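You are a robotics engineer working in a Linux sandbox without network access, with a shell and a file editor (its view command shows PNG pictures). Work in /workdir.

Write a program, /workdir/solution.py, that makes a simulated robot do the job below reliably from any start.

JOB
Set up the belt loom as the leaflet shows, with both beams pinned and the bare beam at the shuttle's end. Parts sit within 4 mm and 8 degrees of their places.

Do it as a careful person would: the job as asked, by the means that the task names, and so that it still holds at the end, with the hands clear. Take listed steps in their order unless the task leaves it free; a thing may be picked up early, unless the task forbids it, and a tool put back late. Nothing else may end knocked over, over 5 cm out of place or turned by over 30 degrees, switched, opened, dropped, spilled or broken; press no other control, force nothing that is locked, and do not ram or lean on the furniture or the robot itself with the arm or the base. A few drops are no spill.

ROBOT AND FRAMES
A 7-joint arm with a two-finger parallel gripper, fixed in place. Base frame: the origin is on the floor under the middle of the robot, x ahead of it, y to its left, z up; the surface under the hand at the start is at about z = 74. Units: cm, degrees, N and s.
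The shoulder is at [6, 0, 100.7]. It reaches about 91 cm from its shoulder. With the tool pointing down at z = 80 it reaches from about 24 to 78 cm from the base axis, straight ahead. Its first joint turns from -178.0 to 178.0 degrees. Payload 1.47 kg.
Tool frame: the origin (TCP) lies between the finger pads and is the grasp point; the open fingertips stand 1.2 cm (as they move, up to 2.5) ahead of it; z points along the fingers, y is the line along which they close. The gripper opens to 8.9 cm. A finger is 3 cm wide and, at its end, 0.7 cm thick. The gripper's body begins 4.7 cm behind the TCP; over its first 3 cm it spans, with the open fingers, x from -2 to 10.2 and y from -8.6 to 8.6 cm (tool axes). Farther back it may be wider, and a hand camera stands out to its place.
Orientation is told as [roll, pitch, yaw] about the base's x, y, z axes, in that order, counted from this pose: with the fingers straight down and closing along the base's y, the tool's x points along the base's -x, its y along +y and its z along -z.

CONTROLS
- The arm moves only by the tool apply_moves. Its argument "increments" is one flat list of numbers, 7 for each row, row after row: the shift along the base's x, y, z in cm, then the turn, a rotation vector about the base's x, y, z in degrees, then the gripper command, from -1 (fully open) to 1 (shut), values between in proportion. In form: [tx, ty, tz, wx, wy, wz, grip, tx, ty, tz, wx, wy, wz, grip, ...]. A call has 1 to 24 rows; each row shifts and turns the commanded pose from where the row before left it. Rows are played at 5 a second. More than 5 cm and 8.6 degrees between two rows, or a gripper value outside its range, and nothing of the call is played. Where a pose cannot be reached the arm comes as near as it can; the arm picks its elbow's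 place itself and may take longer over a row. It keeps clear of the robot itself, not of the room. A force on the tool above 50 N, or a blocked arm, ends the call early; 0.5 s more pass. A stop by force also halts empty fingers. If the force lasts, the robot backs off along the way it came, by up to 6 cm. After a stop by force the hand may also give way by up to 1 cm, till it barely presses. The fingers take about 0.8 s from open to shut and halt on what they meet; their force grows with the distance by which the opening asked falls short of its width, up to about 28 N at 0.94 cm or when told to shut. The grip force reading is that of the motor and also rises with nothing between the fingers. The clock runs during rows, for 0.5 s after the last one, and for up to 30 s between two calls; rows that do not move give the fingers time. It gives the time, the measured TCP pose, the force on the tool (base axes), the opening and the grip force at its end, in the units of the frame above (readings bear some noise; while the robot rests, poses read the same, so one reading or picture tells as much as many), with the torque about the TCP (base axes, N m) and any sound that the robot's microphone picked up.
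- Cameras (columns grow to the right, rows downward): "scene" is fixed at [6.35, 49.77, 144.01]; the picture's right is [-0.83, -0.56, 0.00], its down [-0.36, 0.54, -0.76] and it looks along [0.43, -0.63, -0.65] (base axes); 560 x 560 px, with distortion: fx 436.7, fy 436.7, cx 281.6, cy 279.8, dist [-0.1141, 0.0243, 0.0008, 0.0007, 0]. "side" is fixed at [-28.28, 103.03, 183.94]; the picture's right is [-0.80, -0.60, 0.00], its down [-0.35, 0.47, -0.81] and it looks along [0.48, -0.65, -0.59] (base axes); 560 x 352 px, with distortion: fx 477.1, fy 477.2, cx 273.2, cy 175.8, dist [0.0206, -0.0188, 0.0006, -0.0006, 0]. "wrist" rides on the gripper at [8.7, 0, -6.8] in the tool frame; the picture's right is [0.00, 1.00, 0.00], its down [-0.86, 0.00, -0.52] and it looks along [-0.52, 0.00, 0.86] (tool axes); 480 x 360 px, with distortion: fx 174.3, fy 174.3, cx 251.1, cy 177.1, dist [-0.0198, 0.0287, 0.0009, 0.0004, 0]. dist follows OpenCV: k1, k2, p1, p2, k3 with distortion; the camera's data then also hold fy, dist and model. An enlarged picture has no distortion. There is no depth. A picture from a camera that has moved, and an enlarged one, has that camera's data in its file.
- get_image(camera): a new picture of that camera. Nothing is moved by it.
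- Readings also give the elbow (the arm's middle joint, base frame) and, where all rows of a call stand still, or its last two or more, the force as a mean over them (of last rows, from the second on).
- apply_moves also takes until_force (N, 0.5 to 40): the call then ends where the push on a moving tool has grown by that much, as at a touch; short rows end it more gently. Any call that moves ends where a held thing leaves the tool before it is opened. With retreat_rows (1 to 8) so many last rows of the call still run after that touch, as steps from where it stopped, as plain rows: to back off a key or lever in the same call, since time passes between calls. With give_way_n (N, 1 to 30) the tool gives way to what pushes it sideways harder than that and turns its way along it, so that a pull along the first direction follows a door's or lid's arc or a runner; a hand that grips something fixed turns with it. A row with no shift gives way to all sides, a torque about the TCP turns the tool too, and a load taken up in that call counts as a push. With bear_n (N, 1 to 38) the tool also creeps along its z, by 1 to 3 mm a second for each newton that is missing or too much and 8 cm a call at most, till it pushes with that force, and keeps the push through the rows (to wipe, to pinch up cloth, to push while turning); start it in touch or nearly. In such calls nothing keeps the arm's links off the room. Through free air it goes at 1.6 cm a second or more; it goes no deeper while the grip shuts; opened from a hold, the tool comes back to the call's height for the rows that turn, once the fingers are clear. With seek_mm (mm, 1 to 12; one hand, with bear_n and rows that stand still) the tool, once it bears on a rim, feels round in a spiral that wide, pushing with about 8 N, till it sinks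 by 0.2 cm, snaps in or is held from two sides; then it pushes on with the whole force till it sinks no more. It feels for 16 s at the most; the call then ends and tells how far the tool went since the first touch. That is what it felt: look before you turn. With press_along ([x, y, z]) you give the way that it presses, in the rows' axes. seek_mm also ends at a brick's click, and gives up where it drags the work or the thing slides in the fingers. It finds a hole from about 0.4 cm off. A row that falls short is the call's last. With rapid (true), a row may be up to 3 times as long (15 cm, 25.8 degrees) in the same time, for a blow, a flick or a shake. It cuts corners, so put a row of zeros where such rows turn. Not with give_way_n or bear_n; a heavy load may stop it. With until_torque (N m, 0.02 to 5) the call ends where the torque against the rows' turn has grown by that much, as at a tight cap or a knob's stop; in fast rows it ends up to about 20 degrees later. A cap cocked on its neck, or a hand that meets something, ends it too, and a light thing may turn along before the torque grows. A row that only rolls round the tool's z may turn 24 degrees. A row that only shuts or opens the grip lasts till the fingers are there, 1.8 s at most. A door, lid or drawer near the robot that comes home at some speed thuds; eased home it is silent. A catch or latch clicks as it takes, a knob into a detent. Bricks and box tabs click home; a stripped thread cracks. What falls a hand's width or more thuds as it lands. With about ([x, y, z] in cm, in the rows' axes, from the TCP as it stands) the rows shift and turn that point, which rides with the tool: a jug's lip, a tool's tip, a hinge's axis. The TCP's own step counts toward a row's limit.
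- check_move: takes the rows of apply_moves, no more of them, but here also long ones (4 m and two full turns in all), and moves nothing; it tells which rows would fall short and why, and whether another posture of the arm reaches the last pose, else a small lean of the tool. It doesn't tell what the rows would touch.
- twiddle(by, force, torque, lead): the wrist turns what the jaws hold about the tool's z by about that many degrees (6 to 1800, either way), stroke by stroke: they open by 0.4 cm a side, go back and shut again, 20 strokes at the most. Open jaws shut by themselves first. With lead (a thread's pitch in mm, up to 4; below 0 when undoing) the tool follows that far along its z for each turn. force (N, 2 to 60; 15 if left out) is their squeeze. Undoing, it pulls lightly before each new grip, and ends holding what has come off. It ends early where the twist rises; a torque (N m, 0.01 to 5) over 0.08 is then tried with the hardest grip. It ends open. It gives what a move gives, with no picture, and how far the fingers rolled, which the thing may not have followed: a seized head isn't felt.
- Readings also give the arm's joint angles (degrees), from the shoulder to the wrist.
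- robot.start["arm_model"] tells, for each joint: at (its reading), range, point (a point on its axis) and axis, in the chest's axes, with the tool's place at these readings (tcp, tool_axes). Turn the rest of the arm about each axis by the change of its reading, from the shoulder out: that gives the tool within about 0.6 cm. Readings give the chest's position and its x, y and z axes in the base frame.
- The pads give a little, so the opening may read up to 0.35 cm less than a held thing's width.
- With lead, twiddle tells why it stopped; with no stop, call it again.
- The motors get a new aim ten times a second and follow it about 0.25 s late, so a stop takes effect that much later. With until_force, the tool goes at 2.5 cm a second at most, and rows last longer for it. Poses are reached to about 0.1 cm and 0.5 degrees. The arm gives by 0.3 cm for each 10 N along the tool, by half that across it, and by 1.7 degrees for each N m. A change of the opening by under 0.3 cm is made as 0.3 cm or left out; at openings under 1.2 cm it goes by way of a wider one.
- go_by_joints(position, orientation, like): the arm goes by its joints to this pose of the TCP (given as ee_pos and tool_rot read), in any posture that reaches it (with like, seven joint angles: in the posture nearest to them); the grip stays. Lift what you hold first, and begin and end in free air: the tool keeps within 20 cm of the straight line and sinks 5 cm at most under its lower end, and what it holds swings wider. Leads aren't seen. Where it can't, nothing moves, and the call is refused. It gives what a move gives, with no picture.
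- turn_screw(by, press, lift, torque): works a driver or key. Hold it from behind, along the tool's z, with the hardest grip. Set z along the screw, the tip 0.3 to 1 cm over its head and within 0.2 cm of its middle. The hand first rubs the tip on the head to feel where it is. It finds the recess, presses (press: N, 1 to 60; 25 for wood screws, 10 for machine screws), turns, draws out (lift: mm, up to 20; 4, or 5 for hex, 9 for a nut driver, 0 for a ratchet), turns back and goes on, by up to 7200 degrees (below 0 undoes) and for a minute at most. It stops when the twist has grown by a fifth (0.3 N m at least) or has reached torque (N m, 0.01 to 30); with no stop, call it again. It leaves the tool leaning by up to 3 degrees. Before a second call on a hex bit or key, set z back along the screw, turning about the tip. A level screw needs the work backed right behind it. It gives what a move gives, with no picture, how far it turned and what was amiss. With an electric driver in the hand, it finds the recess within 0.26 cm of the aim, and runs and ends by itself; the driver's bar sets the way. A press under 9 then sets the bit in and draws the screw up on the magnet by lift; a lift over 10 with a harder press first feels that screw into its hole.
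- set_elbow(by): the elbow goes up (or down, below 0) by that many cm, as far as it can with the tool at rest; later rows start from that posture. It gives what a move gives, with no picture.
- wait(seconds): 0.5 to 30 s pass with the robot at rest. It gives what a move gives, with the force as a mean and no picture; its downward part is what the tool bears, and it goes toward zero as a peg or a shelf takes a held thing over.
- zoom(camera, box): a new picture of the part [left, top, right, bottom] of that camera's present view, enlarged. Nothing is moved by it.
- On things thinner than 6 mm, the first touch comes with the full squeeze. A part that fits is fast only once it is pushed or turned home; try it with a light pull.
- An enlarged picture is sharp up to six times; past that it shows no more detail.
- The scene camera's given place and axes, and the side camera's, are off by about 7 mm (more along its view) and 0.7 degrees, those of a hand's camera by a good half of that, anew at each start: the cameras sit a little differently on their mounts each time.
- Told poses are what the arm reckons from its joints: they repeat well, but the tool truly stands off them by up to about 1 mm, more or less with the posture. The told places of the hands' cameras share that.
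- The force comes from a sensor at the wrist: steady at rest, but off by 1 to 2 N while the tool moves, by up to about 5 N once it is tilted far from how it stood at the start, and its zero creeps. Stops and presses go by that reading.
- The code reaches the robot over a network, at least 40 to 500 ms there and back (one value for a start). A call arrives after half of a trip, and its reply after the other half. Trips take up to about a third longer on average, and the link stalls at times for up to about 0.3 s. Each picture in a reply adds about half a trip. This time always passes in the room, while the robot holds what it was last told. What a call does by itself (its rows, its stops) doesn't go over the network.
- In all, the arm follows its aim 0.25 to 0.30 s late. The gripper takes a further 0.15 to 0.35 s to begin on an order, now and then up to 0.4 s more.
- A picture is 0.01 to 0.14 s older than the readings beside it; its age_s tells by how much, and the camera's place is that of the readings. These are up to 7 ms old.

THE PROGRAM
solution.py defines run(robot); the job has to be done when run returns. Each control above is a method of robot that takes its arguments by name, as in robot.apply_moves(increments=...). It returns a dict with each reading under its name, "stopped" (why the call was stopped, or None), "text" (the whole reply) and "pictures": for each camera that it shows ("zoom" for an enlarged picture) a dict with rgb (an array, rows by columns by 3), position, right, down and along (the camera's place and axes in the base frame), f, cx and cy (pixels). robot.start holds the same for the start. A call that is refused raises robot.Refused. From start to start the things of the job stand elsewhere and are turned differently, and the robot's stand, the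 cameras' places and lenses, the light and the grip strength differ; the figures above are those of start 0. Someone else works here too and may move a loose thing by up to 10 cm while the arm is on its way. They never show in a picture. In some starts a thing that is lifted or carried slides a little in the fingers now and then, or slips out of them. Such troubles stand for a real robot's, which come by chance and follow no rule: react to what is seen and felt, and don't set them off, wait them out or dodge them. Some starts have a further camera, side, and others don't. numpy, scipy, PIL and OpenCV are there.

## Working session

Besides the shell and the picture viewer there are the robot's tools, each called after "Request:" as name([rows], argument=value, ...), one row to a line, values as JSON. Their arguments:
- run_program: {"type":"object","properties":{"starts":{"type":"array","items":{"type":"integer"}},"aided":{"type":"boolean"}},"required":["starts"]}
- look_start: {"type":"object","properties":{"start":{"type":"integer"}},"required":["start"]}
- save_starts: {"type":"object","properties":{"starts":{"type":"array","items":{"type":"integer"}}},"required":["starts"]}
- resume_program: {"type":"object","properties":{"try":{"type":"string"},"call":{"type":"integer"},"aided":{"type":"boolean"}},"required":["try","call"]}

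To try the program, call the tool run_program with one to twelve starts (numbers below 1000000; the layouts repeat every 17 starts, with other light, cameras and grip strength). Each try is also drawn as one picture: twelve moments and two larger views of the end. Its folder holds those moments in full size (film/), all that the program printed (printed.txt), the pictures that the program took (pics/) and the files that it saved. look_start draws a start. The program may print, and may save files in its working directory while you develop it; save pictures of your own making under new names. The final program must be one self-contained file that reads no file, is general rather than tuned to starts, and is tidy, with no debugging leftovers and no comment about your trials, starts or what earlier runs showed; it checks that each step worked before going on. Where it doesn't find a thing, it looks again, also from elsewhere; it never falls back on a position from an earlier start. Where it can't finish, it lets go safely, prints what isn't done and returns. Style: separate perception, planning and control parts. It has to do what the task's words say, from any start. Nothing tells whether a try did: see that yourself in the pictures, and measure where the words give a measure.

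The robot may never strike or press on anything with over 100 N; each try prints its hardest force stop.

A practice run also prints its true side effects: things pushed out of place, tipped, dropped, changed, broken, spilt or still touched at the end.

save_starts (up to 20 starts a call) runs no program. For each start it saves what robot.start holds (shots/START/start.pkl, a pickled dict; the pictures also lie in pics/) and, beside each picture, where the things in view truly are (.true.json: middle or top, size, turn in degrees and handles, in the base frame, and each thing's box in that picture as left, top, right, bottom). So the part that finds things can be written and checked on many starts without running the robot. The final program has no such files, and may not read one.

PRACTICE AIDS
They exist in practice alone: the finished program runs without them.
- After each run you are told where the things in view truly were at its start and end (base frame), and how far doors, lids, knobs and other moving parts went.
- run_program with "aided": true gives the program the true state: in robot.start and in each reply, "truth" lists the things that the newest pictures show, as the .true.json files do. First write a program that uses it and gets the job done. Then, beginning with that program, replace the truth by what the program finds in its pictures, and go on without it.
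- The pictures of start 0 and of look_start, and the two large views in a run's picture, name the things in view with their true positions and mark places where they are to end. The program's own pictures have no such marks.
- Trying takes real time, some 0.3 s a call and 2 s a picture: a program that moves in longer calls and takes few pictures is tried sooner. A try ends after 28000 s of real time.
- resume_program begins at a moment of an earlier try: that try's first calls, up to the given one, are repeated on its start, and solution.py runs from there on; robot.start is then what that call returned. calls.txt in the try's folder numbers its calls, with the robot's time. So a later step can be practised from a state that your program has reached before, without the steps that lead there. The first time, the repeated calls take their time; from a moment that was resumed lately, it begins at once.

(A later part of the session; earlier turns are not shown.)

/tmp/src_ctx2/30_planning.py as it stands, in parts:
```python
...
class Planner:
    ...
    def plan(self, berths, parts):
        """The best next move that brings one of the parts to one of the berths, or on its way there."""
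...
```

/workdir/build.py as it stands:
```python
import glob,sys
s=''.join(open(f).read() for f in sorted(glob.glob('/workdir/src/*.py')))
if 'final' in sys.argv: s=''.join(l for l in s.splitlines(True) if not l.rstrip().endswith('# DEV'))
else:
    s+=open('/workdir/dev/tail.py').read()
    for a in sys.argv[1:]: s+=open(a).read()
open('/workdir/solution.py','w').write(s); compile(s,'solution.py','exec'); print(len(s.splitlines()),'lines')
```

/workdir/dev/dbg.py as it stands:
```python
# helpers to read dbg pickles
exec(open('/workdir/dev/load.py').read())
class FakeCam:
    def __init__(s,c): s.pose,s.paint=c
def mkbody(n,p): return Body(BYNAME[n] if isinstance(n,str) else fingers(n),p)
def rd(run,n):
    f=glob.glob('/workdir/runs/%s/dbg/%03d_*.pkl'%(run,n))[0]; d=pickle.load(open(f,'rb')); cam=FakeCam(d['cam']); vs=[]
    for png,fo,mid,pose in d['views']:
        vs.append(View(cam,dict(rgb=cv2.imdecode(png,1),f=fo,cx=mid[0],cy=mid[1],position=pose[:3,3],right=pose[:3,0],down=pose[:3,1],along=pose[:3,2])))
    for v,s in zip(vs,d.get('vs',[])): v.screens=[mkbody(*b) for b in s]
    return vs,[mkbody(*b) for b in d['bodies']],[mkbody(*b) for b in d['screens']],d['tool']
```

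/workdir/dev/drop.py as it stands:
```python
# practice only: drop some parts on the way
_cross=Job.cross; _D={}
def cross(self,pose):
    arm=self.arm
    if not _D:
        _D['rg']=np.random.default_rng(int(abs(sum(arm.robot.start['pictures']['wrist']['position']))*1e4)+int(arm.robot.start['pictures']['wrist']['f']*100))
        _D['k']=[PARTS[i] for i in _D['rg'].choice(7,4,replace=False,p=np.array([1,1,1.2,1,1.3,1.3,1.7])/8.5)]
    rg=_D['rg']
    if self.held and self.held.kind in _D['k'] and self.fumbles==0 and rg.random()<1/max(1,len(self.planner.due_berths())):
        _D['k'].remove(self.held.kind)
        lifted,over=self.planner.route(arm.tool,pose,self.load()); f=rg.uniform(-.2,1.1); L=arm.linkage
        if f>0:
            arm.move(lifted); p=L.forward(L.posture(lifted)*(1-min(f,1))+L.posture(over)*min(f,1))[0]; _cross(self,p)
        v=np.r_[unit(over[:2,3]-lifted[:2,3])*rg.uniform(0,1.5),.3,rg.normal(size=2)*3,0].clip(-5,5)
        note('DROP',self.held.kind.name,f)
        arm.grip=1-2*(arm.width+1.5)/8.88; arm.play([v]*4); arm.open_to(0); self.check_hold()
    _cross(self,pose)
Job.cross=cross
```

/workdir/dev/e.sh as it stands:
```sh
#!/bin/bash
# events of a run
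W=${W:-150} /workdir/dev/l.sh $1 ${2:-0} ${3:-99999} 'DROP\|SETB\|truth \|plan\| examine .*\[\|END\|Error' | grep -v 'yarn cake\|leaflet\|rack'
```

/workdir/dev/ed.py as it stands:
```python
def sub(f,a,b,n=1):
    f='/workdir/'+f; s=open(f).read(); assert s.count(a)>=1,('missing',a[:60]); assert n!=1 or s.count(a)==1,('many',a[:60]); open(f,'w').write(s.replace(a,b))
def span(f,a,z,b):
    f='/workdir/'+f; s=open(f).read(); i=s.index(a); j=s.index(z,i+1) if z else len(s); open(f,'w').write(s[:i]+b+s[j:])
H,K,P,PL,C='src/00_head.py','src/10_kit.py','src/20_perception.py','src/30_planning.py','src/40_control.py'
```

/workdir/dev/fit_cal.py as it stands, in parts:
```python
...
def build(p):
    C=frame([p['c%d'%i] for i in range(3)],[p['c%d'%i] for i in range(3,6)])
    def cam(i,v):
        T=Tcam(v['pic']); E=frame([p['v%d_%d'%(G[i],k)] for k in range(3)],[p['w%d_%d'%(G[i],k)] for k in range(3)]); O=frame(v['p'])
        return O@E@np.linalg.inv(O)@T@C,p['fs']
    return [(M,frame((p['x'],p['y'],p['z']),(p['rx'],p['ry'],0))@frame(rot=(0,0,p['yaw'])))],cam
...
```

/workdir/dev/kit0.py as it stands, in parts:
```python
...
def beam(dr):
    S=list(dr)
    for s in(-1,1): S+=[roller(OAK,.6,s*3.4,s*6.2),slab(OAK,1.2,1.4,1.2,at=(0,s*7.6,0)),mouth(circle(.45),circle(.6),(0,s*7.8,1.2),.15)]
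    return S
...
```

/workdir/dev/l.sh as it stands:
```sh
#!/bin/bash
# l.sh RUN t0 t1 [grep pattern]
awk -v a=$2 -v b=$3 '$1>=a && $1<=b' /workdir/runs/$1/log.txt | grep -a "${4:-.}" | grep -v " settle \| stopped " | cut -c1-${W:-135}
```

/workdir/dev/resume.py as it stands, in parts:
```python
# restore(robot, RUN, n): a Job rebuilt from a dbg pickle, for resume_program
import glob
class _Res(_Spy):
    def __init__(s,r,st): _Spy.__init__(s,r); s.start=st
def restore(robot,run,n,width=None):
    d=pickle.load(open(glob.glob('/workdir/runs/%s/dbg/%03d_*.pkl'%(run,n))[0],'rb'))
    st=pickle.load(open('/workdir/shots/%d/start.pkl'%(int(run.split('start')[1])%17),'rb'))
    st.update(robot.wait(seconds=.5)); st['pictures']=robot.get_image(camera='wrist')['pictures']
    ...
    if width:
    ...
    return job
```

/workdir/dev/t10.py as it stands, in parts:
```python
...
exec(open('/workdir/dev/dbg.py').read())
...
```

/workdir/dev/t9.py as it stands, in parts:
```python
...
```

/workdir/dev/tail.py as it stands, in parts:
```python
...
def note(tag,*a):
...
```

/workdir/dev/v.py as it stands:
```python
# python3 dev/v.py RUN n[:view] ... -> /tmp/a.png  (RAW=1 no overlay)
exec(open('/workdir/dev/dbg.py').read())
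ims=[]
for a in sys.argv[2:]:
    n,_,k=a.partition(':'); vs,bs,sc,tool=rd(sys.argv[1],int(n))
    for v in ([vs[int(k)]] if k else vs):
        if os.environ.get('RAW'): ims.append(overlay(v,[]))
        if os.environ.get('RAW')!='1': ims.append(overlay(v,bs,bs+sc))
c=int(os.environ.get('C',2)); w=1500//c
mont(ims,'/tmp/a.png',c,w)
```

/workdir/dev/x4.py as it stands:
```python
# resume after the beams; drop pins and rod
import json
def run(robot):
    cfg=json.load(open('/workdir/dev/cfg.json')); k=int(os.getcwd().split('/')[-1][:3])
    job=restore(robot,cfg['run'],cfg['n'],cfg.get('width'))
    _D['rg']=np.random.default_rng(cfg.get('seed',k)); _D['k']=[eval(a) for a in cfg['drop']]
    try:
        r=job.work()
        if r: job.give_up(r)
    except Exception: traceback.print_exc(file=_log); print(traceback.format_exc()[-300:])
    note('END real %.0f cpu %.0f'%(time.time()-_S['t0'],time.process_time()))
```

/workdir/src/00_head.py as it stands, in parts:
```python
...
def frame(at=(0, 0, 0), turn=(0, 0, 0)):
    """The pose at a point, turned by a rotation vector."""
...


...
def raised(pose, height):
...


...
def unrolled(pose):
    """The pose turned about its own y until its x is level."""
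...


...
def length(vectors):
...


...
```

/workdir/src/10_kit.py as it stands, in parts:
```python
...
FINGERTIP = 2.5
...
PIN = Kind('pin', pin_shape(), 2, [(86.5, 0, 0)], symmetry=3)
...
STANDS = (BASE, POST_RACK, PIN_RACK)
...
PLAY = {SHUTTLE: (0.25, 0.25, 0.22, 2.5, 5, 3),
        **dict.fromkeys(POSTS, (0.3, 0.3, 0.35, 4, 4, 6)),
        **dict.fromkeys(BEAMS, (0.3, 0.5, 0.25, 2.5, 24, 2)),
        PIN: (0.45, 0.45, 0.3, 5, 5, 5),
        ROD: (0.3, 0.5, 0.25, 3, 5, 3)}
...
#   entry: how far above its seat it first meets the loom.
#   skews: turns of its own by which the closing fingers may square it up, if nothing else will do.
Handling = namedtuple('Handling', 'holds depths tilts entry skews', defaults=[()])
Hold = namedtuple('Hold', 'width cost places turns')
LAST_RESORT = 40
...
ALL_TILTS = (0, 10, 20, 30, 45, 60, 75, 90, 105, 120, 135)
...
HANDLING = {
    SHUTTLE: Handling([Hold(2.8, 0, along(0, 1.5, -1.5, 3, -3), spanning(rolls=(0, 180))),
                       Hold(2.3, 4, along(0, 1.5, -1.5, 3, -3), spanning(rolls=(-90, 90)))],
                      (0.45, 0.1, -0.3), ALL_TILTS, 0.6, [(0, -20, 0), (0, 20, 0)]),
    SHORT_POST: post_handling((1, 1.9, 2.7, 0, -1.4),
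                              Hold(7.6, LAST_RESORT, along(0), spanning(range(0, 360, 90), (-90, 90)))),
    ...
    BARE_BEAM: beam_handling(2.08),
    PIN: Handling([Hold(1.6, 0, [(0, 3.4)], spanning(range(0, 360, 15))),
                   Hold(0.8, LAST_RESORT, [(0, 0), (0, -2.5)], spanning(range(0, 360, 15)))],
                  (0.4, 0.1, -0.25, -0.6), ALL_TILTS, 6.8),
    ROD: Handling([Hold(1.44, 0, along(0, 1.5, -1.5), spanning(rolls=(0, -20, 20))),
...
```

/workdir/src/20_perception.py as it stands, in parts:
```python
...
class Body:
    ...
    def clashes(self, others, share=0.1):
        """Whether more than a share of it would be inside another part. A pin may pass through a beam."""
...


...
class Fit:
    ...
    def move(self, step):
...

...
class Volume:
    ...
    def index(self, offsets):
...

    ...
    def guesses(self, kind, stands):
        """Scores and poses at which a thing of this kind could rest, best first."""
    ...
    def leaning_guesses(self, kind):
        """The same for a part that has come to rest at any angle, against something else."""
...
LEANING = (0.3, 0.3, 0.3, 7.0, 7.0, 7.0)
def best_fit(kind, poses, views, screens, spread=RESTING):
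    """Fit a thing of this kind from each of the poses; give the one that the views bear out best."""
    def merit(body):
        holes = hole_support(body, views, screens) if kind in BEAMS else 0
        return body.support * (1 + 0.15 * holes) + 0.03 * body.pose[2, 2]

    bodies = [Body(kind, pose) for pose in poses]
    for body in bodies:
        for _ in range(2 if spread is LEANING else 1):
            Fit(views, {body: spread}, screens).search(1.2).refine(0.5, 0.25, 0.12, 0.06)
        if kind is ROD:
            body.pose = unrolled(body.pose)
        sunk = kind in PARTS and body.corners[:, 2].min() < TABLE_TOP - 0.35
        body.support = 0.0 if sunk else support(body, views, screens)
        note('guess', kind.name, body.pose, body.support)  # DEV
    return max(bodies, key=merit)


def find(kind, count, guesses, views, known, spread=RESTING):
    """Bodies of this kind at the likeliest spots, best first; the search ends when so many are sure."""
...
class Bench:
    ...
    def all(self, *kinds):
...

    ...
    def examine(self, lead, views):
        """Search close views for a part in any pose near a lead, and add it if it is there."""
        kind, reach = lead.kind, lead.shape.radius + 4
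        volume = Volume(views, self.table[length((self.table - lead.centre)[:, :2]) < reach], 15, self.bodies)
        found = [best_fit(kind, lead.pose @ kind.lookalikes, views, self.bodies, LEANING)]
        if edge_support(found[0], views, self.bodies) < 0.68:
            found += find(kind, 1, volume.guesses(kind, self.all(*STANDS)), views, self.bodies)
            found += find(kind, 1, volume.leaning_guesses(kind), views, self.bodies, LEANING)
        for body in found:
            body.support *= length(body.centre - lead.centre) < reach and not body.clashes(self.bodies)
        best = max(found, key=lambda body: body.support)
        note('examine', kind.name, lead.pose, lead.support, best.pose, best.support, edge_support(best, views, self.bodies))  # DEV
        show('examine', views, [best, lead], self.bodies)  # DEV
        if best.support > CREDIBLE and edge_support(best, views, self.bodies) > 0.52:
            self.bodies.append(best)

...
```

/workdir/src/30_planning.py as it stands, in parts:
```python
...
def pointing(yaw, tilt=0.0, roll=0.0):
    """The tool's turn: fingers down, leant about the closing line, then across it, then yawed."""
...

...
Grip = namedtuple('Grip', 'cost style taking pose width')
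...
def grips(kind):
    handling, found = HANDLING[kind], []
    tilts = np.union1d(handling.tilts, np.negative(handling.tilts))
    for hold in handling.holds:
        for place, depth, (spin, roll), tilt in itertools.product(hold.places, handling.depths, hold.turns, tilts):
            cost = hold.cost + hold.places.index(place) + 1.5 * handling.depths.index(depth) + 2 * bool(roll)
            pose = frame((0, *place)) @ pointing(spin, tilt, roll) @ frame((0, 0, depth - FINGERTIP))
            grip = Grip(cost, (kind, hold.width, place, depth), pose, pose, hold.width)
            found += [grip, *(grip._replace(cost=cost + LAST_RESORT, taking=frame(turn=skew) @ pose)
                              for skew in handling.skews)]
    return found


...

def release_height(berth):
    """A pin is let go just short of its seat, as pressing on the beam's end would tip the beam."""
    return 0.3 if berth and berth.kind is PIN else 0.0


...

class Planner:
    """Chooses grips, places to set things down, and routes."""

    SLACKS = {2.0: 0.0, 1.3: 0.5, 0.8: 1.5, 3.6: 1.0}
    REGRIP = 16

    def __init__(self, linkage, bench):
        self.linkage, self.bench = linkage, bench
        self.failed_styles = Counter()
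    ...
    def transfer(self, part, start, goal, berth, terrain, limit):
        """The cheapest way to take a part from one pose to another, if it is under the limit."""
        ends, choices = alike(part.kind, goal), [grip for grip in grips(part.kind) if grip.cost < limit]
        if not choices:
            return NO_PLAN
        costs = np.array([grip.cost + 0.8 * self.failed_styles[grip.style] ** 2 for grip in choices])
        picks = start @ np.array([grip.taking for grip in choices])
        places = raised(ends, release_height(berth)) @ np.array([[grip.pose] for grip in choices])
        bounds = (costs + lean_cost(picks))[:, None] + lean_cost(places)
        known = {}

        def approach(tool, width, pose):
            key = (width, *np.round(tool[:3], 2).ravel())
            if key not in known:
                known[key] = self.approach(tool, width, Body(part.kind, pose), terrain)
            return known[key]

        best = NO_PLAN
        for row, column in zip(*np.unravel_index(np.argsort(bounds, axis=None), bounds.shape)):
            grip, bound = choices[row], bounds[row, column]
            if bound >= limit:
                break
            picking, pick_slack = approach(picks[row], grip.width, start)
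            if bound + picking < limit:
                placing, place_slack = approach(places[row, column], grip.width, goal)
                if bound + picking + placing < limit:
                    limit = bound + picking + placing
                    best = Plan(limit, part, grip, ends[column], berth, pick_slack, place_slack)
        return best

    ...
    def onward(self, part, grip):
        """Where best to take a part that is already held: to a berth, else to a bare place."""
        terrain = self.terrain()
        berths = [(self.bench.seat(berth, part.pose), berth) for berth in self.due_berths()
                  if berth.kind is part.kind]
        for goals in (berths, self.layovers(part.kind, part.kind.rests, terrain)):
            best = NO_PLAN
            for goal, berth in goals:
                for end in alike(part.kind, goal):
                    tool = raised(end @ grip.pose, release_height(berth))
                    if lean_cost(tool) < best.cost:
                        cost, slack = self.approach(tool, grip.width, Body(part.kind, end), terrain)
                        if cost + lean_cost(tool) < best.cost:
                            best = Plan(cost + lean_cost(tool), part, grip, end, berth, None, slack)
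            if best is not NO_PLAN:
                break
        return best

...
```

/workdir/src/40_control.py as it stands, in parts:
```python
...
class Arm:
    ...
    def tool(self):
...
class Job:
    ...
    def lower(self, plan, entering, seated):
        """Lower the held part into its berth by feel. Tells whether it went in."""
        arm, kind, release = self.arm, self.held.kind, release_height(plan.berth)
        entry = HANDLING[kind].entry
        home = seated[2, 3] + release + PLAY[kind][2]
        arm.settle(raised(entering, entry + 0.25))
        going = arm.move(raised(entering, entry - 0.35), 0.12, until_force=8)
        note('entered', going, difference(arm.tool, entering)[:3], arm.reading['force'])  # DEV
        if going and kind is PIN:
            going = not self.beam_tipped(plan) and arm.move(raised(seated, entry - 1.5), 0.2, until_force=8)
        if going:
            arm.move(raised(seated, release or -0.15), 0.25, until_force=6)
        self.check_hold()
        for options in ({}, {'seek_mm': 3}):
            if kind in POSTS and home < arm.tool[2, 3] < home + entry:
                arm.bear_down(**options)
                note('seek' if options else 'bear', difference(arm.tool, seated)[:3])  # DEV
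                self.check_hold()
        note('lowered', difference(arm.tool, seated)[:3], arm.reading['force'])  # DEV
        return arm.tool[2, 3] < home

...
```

```bash
cd /workdir && python3 - <<'EOF'
exec(open('dev/ed.py').read())
# kit: corner grips
sub(K,"""#   skews: turns of its own by which the closing fingers may square it up, if nothing else will do.
Handling = namedtuple('Handling', 'holds depths tilts entry skews', defaults=[()])""",
"""#   skews: turns of its own by which the closing fingers may square it up, if nothing else will do.
#   nips: further depths, each with how far off the pads' middle that place then lies.
Handling = namedtuple('Handling', 'holds depths tilts entry skews nips', defaults=[(), ()])""")
sub(K,"[(0, 3.4)]","[(0, 3.2)]")
sub(K,"(0.4, 0.1, -0.25, -0.6), ALL_TILTS, 6.8)","(0.2, -0.1), ALL_TILTS, 6.8, nips=[(0.45, -1.05), (0.45, 1.05)])")
span(PL,"    for hold in handling.holds:","            grip = Grip(",'''    bites = [*((depth, 0) for depth in handling.depths), *handling.nips]
    for hold in handling.holds:
        for place, (depth, side), (spin, roll), tilt in itertools.product(hold.places, bites, hold.turns, tilts):
            cost = hold.cost + hold.places.index(place) + 1.5 * bites.index((depth, side)) + 2 * bool(roll)
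            pose = frame((0, *place)) @ pointing(spin, tilt, roll) @ frame((side, 0, depth - FINGERTIP))
''')
span(PL,"def release_height","class Planner",'''def lean(tool):
    return np.degrees(np.arccos(np.clip(-tool[..., 2, 2], -1, 1)))


def lean_cost(tool):
    return np.where(lean(tool) < 62, (lean(tool) / 18) ** 2, np.inf)


def releasing(tool, berth):
    """Where the tool lets go, given where it would seat the part.

    A pin slides the last bit by itself, so that the fingers stay off the beam.
    """
    pose = tool.copy()
    if berth and berth.kind is PIN:
        pose[..., 2, 3] += 0.3 + lean(tool) / 40
    return pose


''')
sub(PL,"raised(ends, release_height(berth)) @ np.array([[grip.pose] for grip in choices])","releasing(ends @ np.array([[grip.pose] for grip in choices]), berth)")
sub(PL,"raised(end @ grip.pose, release_height(berth))","releasing(end @ grip.pose, berth)")
sub(C,"""        arm, kind, release = self.arm, self.held.kind, release_height(plan.berth)
        entry = HANDLING[kind].entry
        home = seated[2, 3] + release + PLAY[kind][2]
""","""        arm, kind, lowest = self.arm, self.held.kind, releasing(seated, plan.berth)
        entry = HANDLING[kind].entry
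        home = lowest[2, 3] + PLAY[kind][2]
""")
sub(C,"arm.move(raised(seated, release or -0.15), 0.25, until_force=6)","arm.move(lowest if kind is PIN else raised(lowest, -0.15), 0.25, until_force=6)")
sub(P,"""            body.pose = unrolled(body.pose)
""","""            body.pose = unrolled(body.pose)
        if kind is PIN:
            body.pose = max(body.pose @ kind.twins, key=lambda twin: twin[2, 1])
""")
span(P,"        found = [best_fit(kind, lead.pose @ kind.lookalikes","        note('examine'",'''        resting = find(kind, 1, volume.guesses(kind, self.all(*STANDS)), views, self.bodies)
        found = [*resting, best_fit(kind, lead.pose @ kind.lookalikes, views, self.bodies, LEANING)]
        if max(body.support for body in found) < 0.65:
            found += find(kind, 1, volume.leaning_guesses(kind), views, self.bodies, LEANING)
        for body in found:
            body.support *= length(body.centre - lead.centre) < reach and not body.clashes(self.bodies)
        best = max(found, key=lambda body: body.support + 0.06 * (body in resting))
''')
EOF
python3 dev/t3.py 3 7 13; echo '{"run":"017_start59","n":61,"seed":29,"drop":["PIN","PIN","PIN","ROD"]}' > dev/cfg.json; python3 build.py dev/drop.py dev/resume.py dev/x4.py
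```

```text
2092 linesTraceback (most recent call last):
  File "/workdir/dev/t3.py", line 17, in <module>
    p=pl.next_move()
  File "/workdir/src/30_planning.py", line 311, in next_move
    plan = self.fitting(due, berths, limit)
  File "/workdir/src/30_planning.py", line 270, in fitting
    plan = self.transfer(part, part.pose, seat, berth, terrain, min(limit, best.cost))
  File "/workdir/src/30_planning.py", line 216, in transfer
    bounds = (costs + lean_cost(picks))[:, None] + lean_cost(places)
                      ~~~~~~~~~^^^^^^^
  File "/workdir/src/30_planning.py", line 151, in lean_cost
    return np.where(lean(tool) < 62, (lean(tool) / 18) ** 2, np.inf)
                    ~~~~^^^^^^
  File "/workdir/dev/t3.py", line 19, in <lambda>
    lean=lambda T:angle_between(T[:3,2],-UP)
                  ~~~~~~~~~~~~~^^^^^^^^^^^^^
  File "/workdir/src/00_head.py", line 84, in angle_between
    return np.degrees(np.arccos(np.clip(unit(a) @ unit(b), -1, 1)))
                                        ~~~~~~~~^~~~~~~~~
ValueError: matmul: Input operand 1 has a mismatch in its core dimension 0, with gufunc signature (n?,k),(k,m?)->(n?,m?) (size 3 is different from 4)
```

Request:
resume_program(try="017_start59", call=464, aided=true)

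```text
start 59: the program ran to its end; ended at 1145 s after 292 calls; force stops 0; side effects: loom pin was dropped, not set down; loom pin was dropped, not set down; picture: runs/030_start59/film.png
truly, at the start (base frame, cm): loom base middle [36.5, -5.6, 75.3], turned -92.0 degrees; short post middle [61.6, 14.0, 77.8], turned 153.0 degrees; short post middle [55.1, -0.6, 77.8], turned -64.0 degrees; short post middle [50.4, 2.4, 77.8], turned 92.0 degrees; short post middle [61.7, 30.6, 77.8], turned -9.0 degrees; tall post middle [52.6, 24.3, 80.8], turned -79.0 degrees; tall post middle [53.8, 18.4, 80.8], turned -79.0 degrees; red warp beam middle [49.6, -26.2, 75.2], turned -84.0 degrees; bare beam middle [50.4, -33.6, 75.2], turned -90.0 degrees; heddle rod middle [42.8, -44.4, 77.9], turned -107.0 degrees; brass pin middle [38.8, -47.3, 78.9], turned -107.0 degrees; brass pin middle [44.5, -49.1, 78.9], turned -107.0 degrees; weaving shuttle middle [35.5, 22.7, 75.2], turned -59.0 degrees; pin rack middle [42.4, -45.8, 75.8], turned -107.0 degrees
truly, at the end (base frame, cm): loom base middle [36.6, -5.6, 75.3], turned -92.0 degrees; short post middle [31.2, -18.9, 78.8], turned 88.0 degrees; short post middle [41.9, 7.7, 78.8], turned -92.0 degrees; short post middle [32.2, 8.1, 78.8], turned 88.0 degrees; short post middle [40.9, -19.3, 78.8], turned -92.0 degrees; tall post middle [31.9, -2.9, 80.8], turned -92.0 degrees; tall post middle [41.4, -3.3, 80.8], turned 88.0 degrees; red warp beam middle [37.1, 7.9, 81.0], turned -92.0 degrees; bare beam middle [36.0, -19.1, 81.0], turned 88.0 degrees; heddle rod middle [36.6, -3.1, 84.8], turned 88.0 degrees; brass pin middle [28.2, -18.9, 79.7], turned -24.0 degrees; brass pin middle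 [29.3, 8.1, 79.7], turned 125.0 degrees; weaving shuttle middle [36.4, -11.2, 77.2], turned -92.0 degrees; pin rack middle [42.4, -45.8, 75.8], turned -107.0 degrees; post rack middle [49.7, 23.7, 75.3], turned -79.0 degrees
```

```bash
cd /workdir && dev/e.sh 030_start59 | head -40
```

```text
717 ==== plan pin 0.00 [44.47 -49.08 84.35|179.7 -0.0 -59.1] [29.28 8.16 85.18|180.0 0.0 -77.2] 2.00 2.00 True
744 DROP pin 0.46
747 SETBACK the pin slipped out of the fingers
753 truth brass pin (50.10 -8.30 74.60) -22.00 86
791 examine pin [50.07 -8.32 74.61|86.6 0.0 166.8] 0.45 [50.04 -8.32 74.67|86.5 0.0 166.6] 0.59 0.69
791 ==== plan pin 0.00 [38.78 -47.33 84.31|179.9 -0.5 -79.6] [29.28 8.16 85.19|180.0 0.0 -107.2] 2.00 2.00 True
816 DROP pin 0.31
819 SETBACK the pin slipped out of the fingers
824 truth brass pin (28.30 -31.50 74.60) -130.00 86
860 examine pin [50.08 -8.32 74.62|86.5 -0.0 166.4] 0.42 [50.05 -8.34 74.68|86.5 0.0 166.5] 0.59 0.68
860 ==== plan pin 13.95 [51.03 -4.23 76.93|-180.0 -26.5 -103.5] [28.37 9.93 84.05|180.0 59.9 117.7] 2.00 2.00 True
914 truth brass pin (29.30 8.10 79.70) 125.00 2
914 ==== plan pin 0.07 [26.05 -29.57 77.20|-180.0 3.4 -41.4] [36.66 39.84 77.14|180.0 3.5 135.0] 2.00 2.00 False
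941 DROP pin 1.08
944 SETBACK the pin slipped out of the fingers
951 truth brass pin (49.50 36.50 74.60) 17.00 86
990 examine pin [49.54 36.59 74.65|86.6 0.0 -118.0] 0.48 [49.46 36.45 74.64|86.2 0.0 -120.2] 0.52 0.56
990 ==== plan pin 13.23 [45.82 38.56 76.92|-180.0 -26.2 -30.2] [29.60 -20.27 84.03|-180.0 60.0 -47.2] 2.00 2.00 True
1037 truth brass pin (28.20 -18.90 79.70) -24.00 0
1037 ==== plan heddle rod 1.50 [42.85 -44.30 80.33|-180.0 0.8 163.2] [36.62 -3.13 87.00|180.0 0.0 -2.1] 2.00 2.00 True
1059 DROP heddle rod 0.35
1062 SETBACK the heddle rod slipped out of the fingers
1068 truth heddle rod (45.60 -27.80 74.80) -40.00 18
1087 ==== plan heddle rod 0.40 [45.45 -27.96 76.72|-180.0 8.1 -129.8] [36.92 -3.12 86.71|-179.9 8.0 -2.2] 2.00 2.00 True
1134 truth heddle rod (36.60 -3.10 84.80) 88.00 30
1145 END real 364 cpu 84
```

```bash
cd /workdir && sed -i '/lean=lambda/d' dev/t3.py && grep -a "show.*examine" runs/030_start59/log.txt; n=$(grep -a "show.*examine" runs/030_start59/log.txt | tail -1 | awk '{print $3}'); RAW=2 C=2 python3 dev/v.py 030_start59 $n:0 $n:1 $n:2
```

```text
791 show 4 examine
860 show 8 examine
990 show 20 examine
```

View /tmp/a.png

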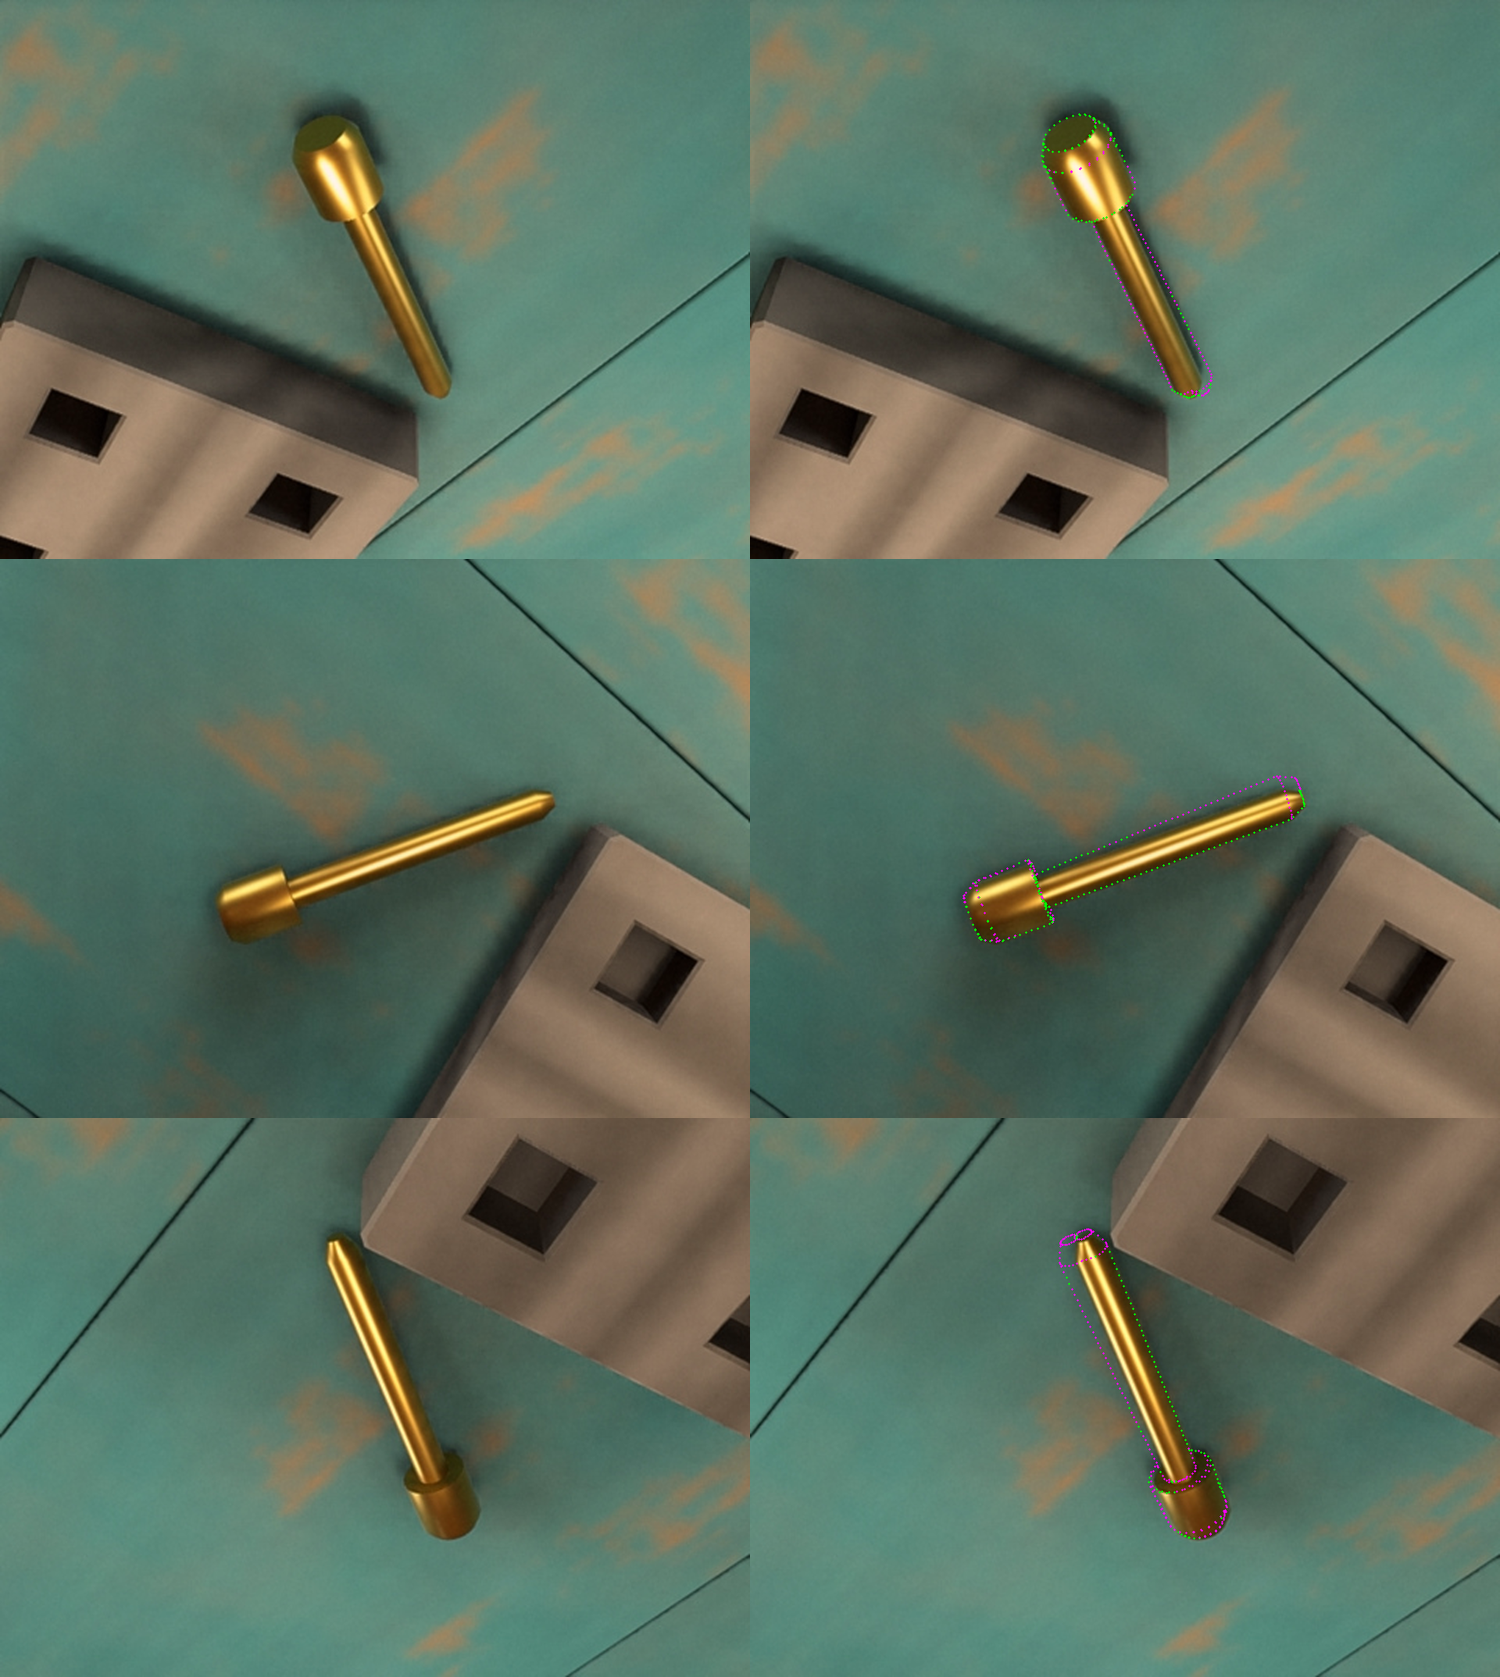

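```bash
cd /workdir
python3 dev/t3.py 3 7 13; python3 build.py dev/drop.py
```

```text
3 shu0.0 sho0.0 sho0.0 sho2.0 sho8.5/20,20 tal1.2 tal0.0 red3.5 bar0.0 pin0.3 pin1.8/10,10 hed1.1/8,8 9.3s
7 shu0.4 sho0.0 sho0.0 sho1.2 sho2.5/20,20 tal1.2 tal0.0 red2.0 bar0.0 pin0.6/10,10 pin2.5/20,20 hed0.4/8,8 8.6s
13 shu0.0 sho0.0 sho0.0 sho0.6/10,10 sho2.5/20,20 tal1.2 tal0.0 red0.0 bar0.0 pin0.0 pin0.6/10,10 hed1.5 3.4s
2068 lines
```

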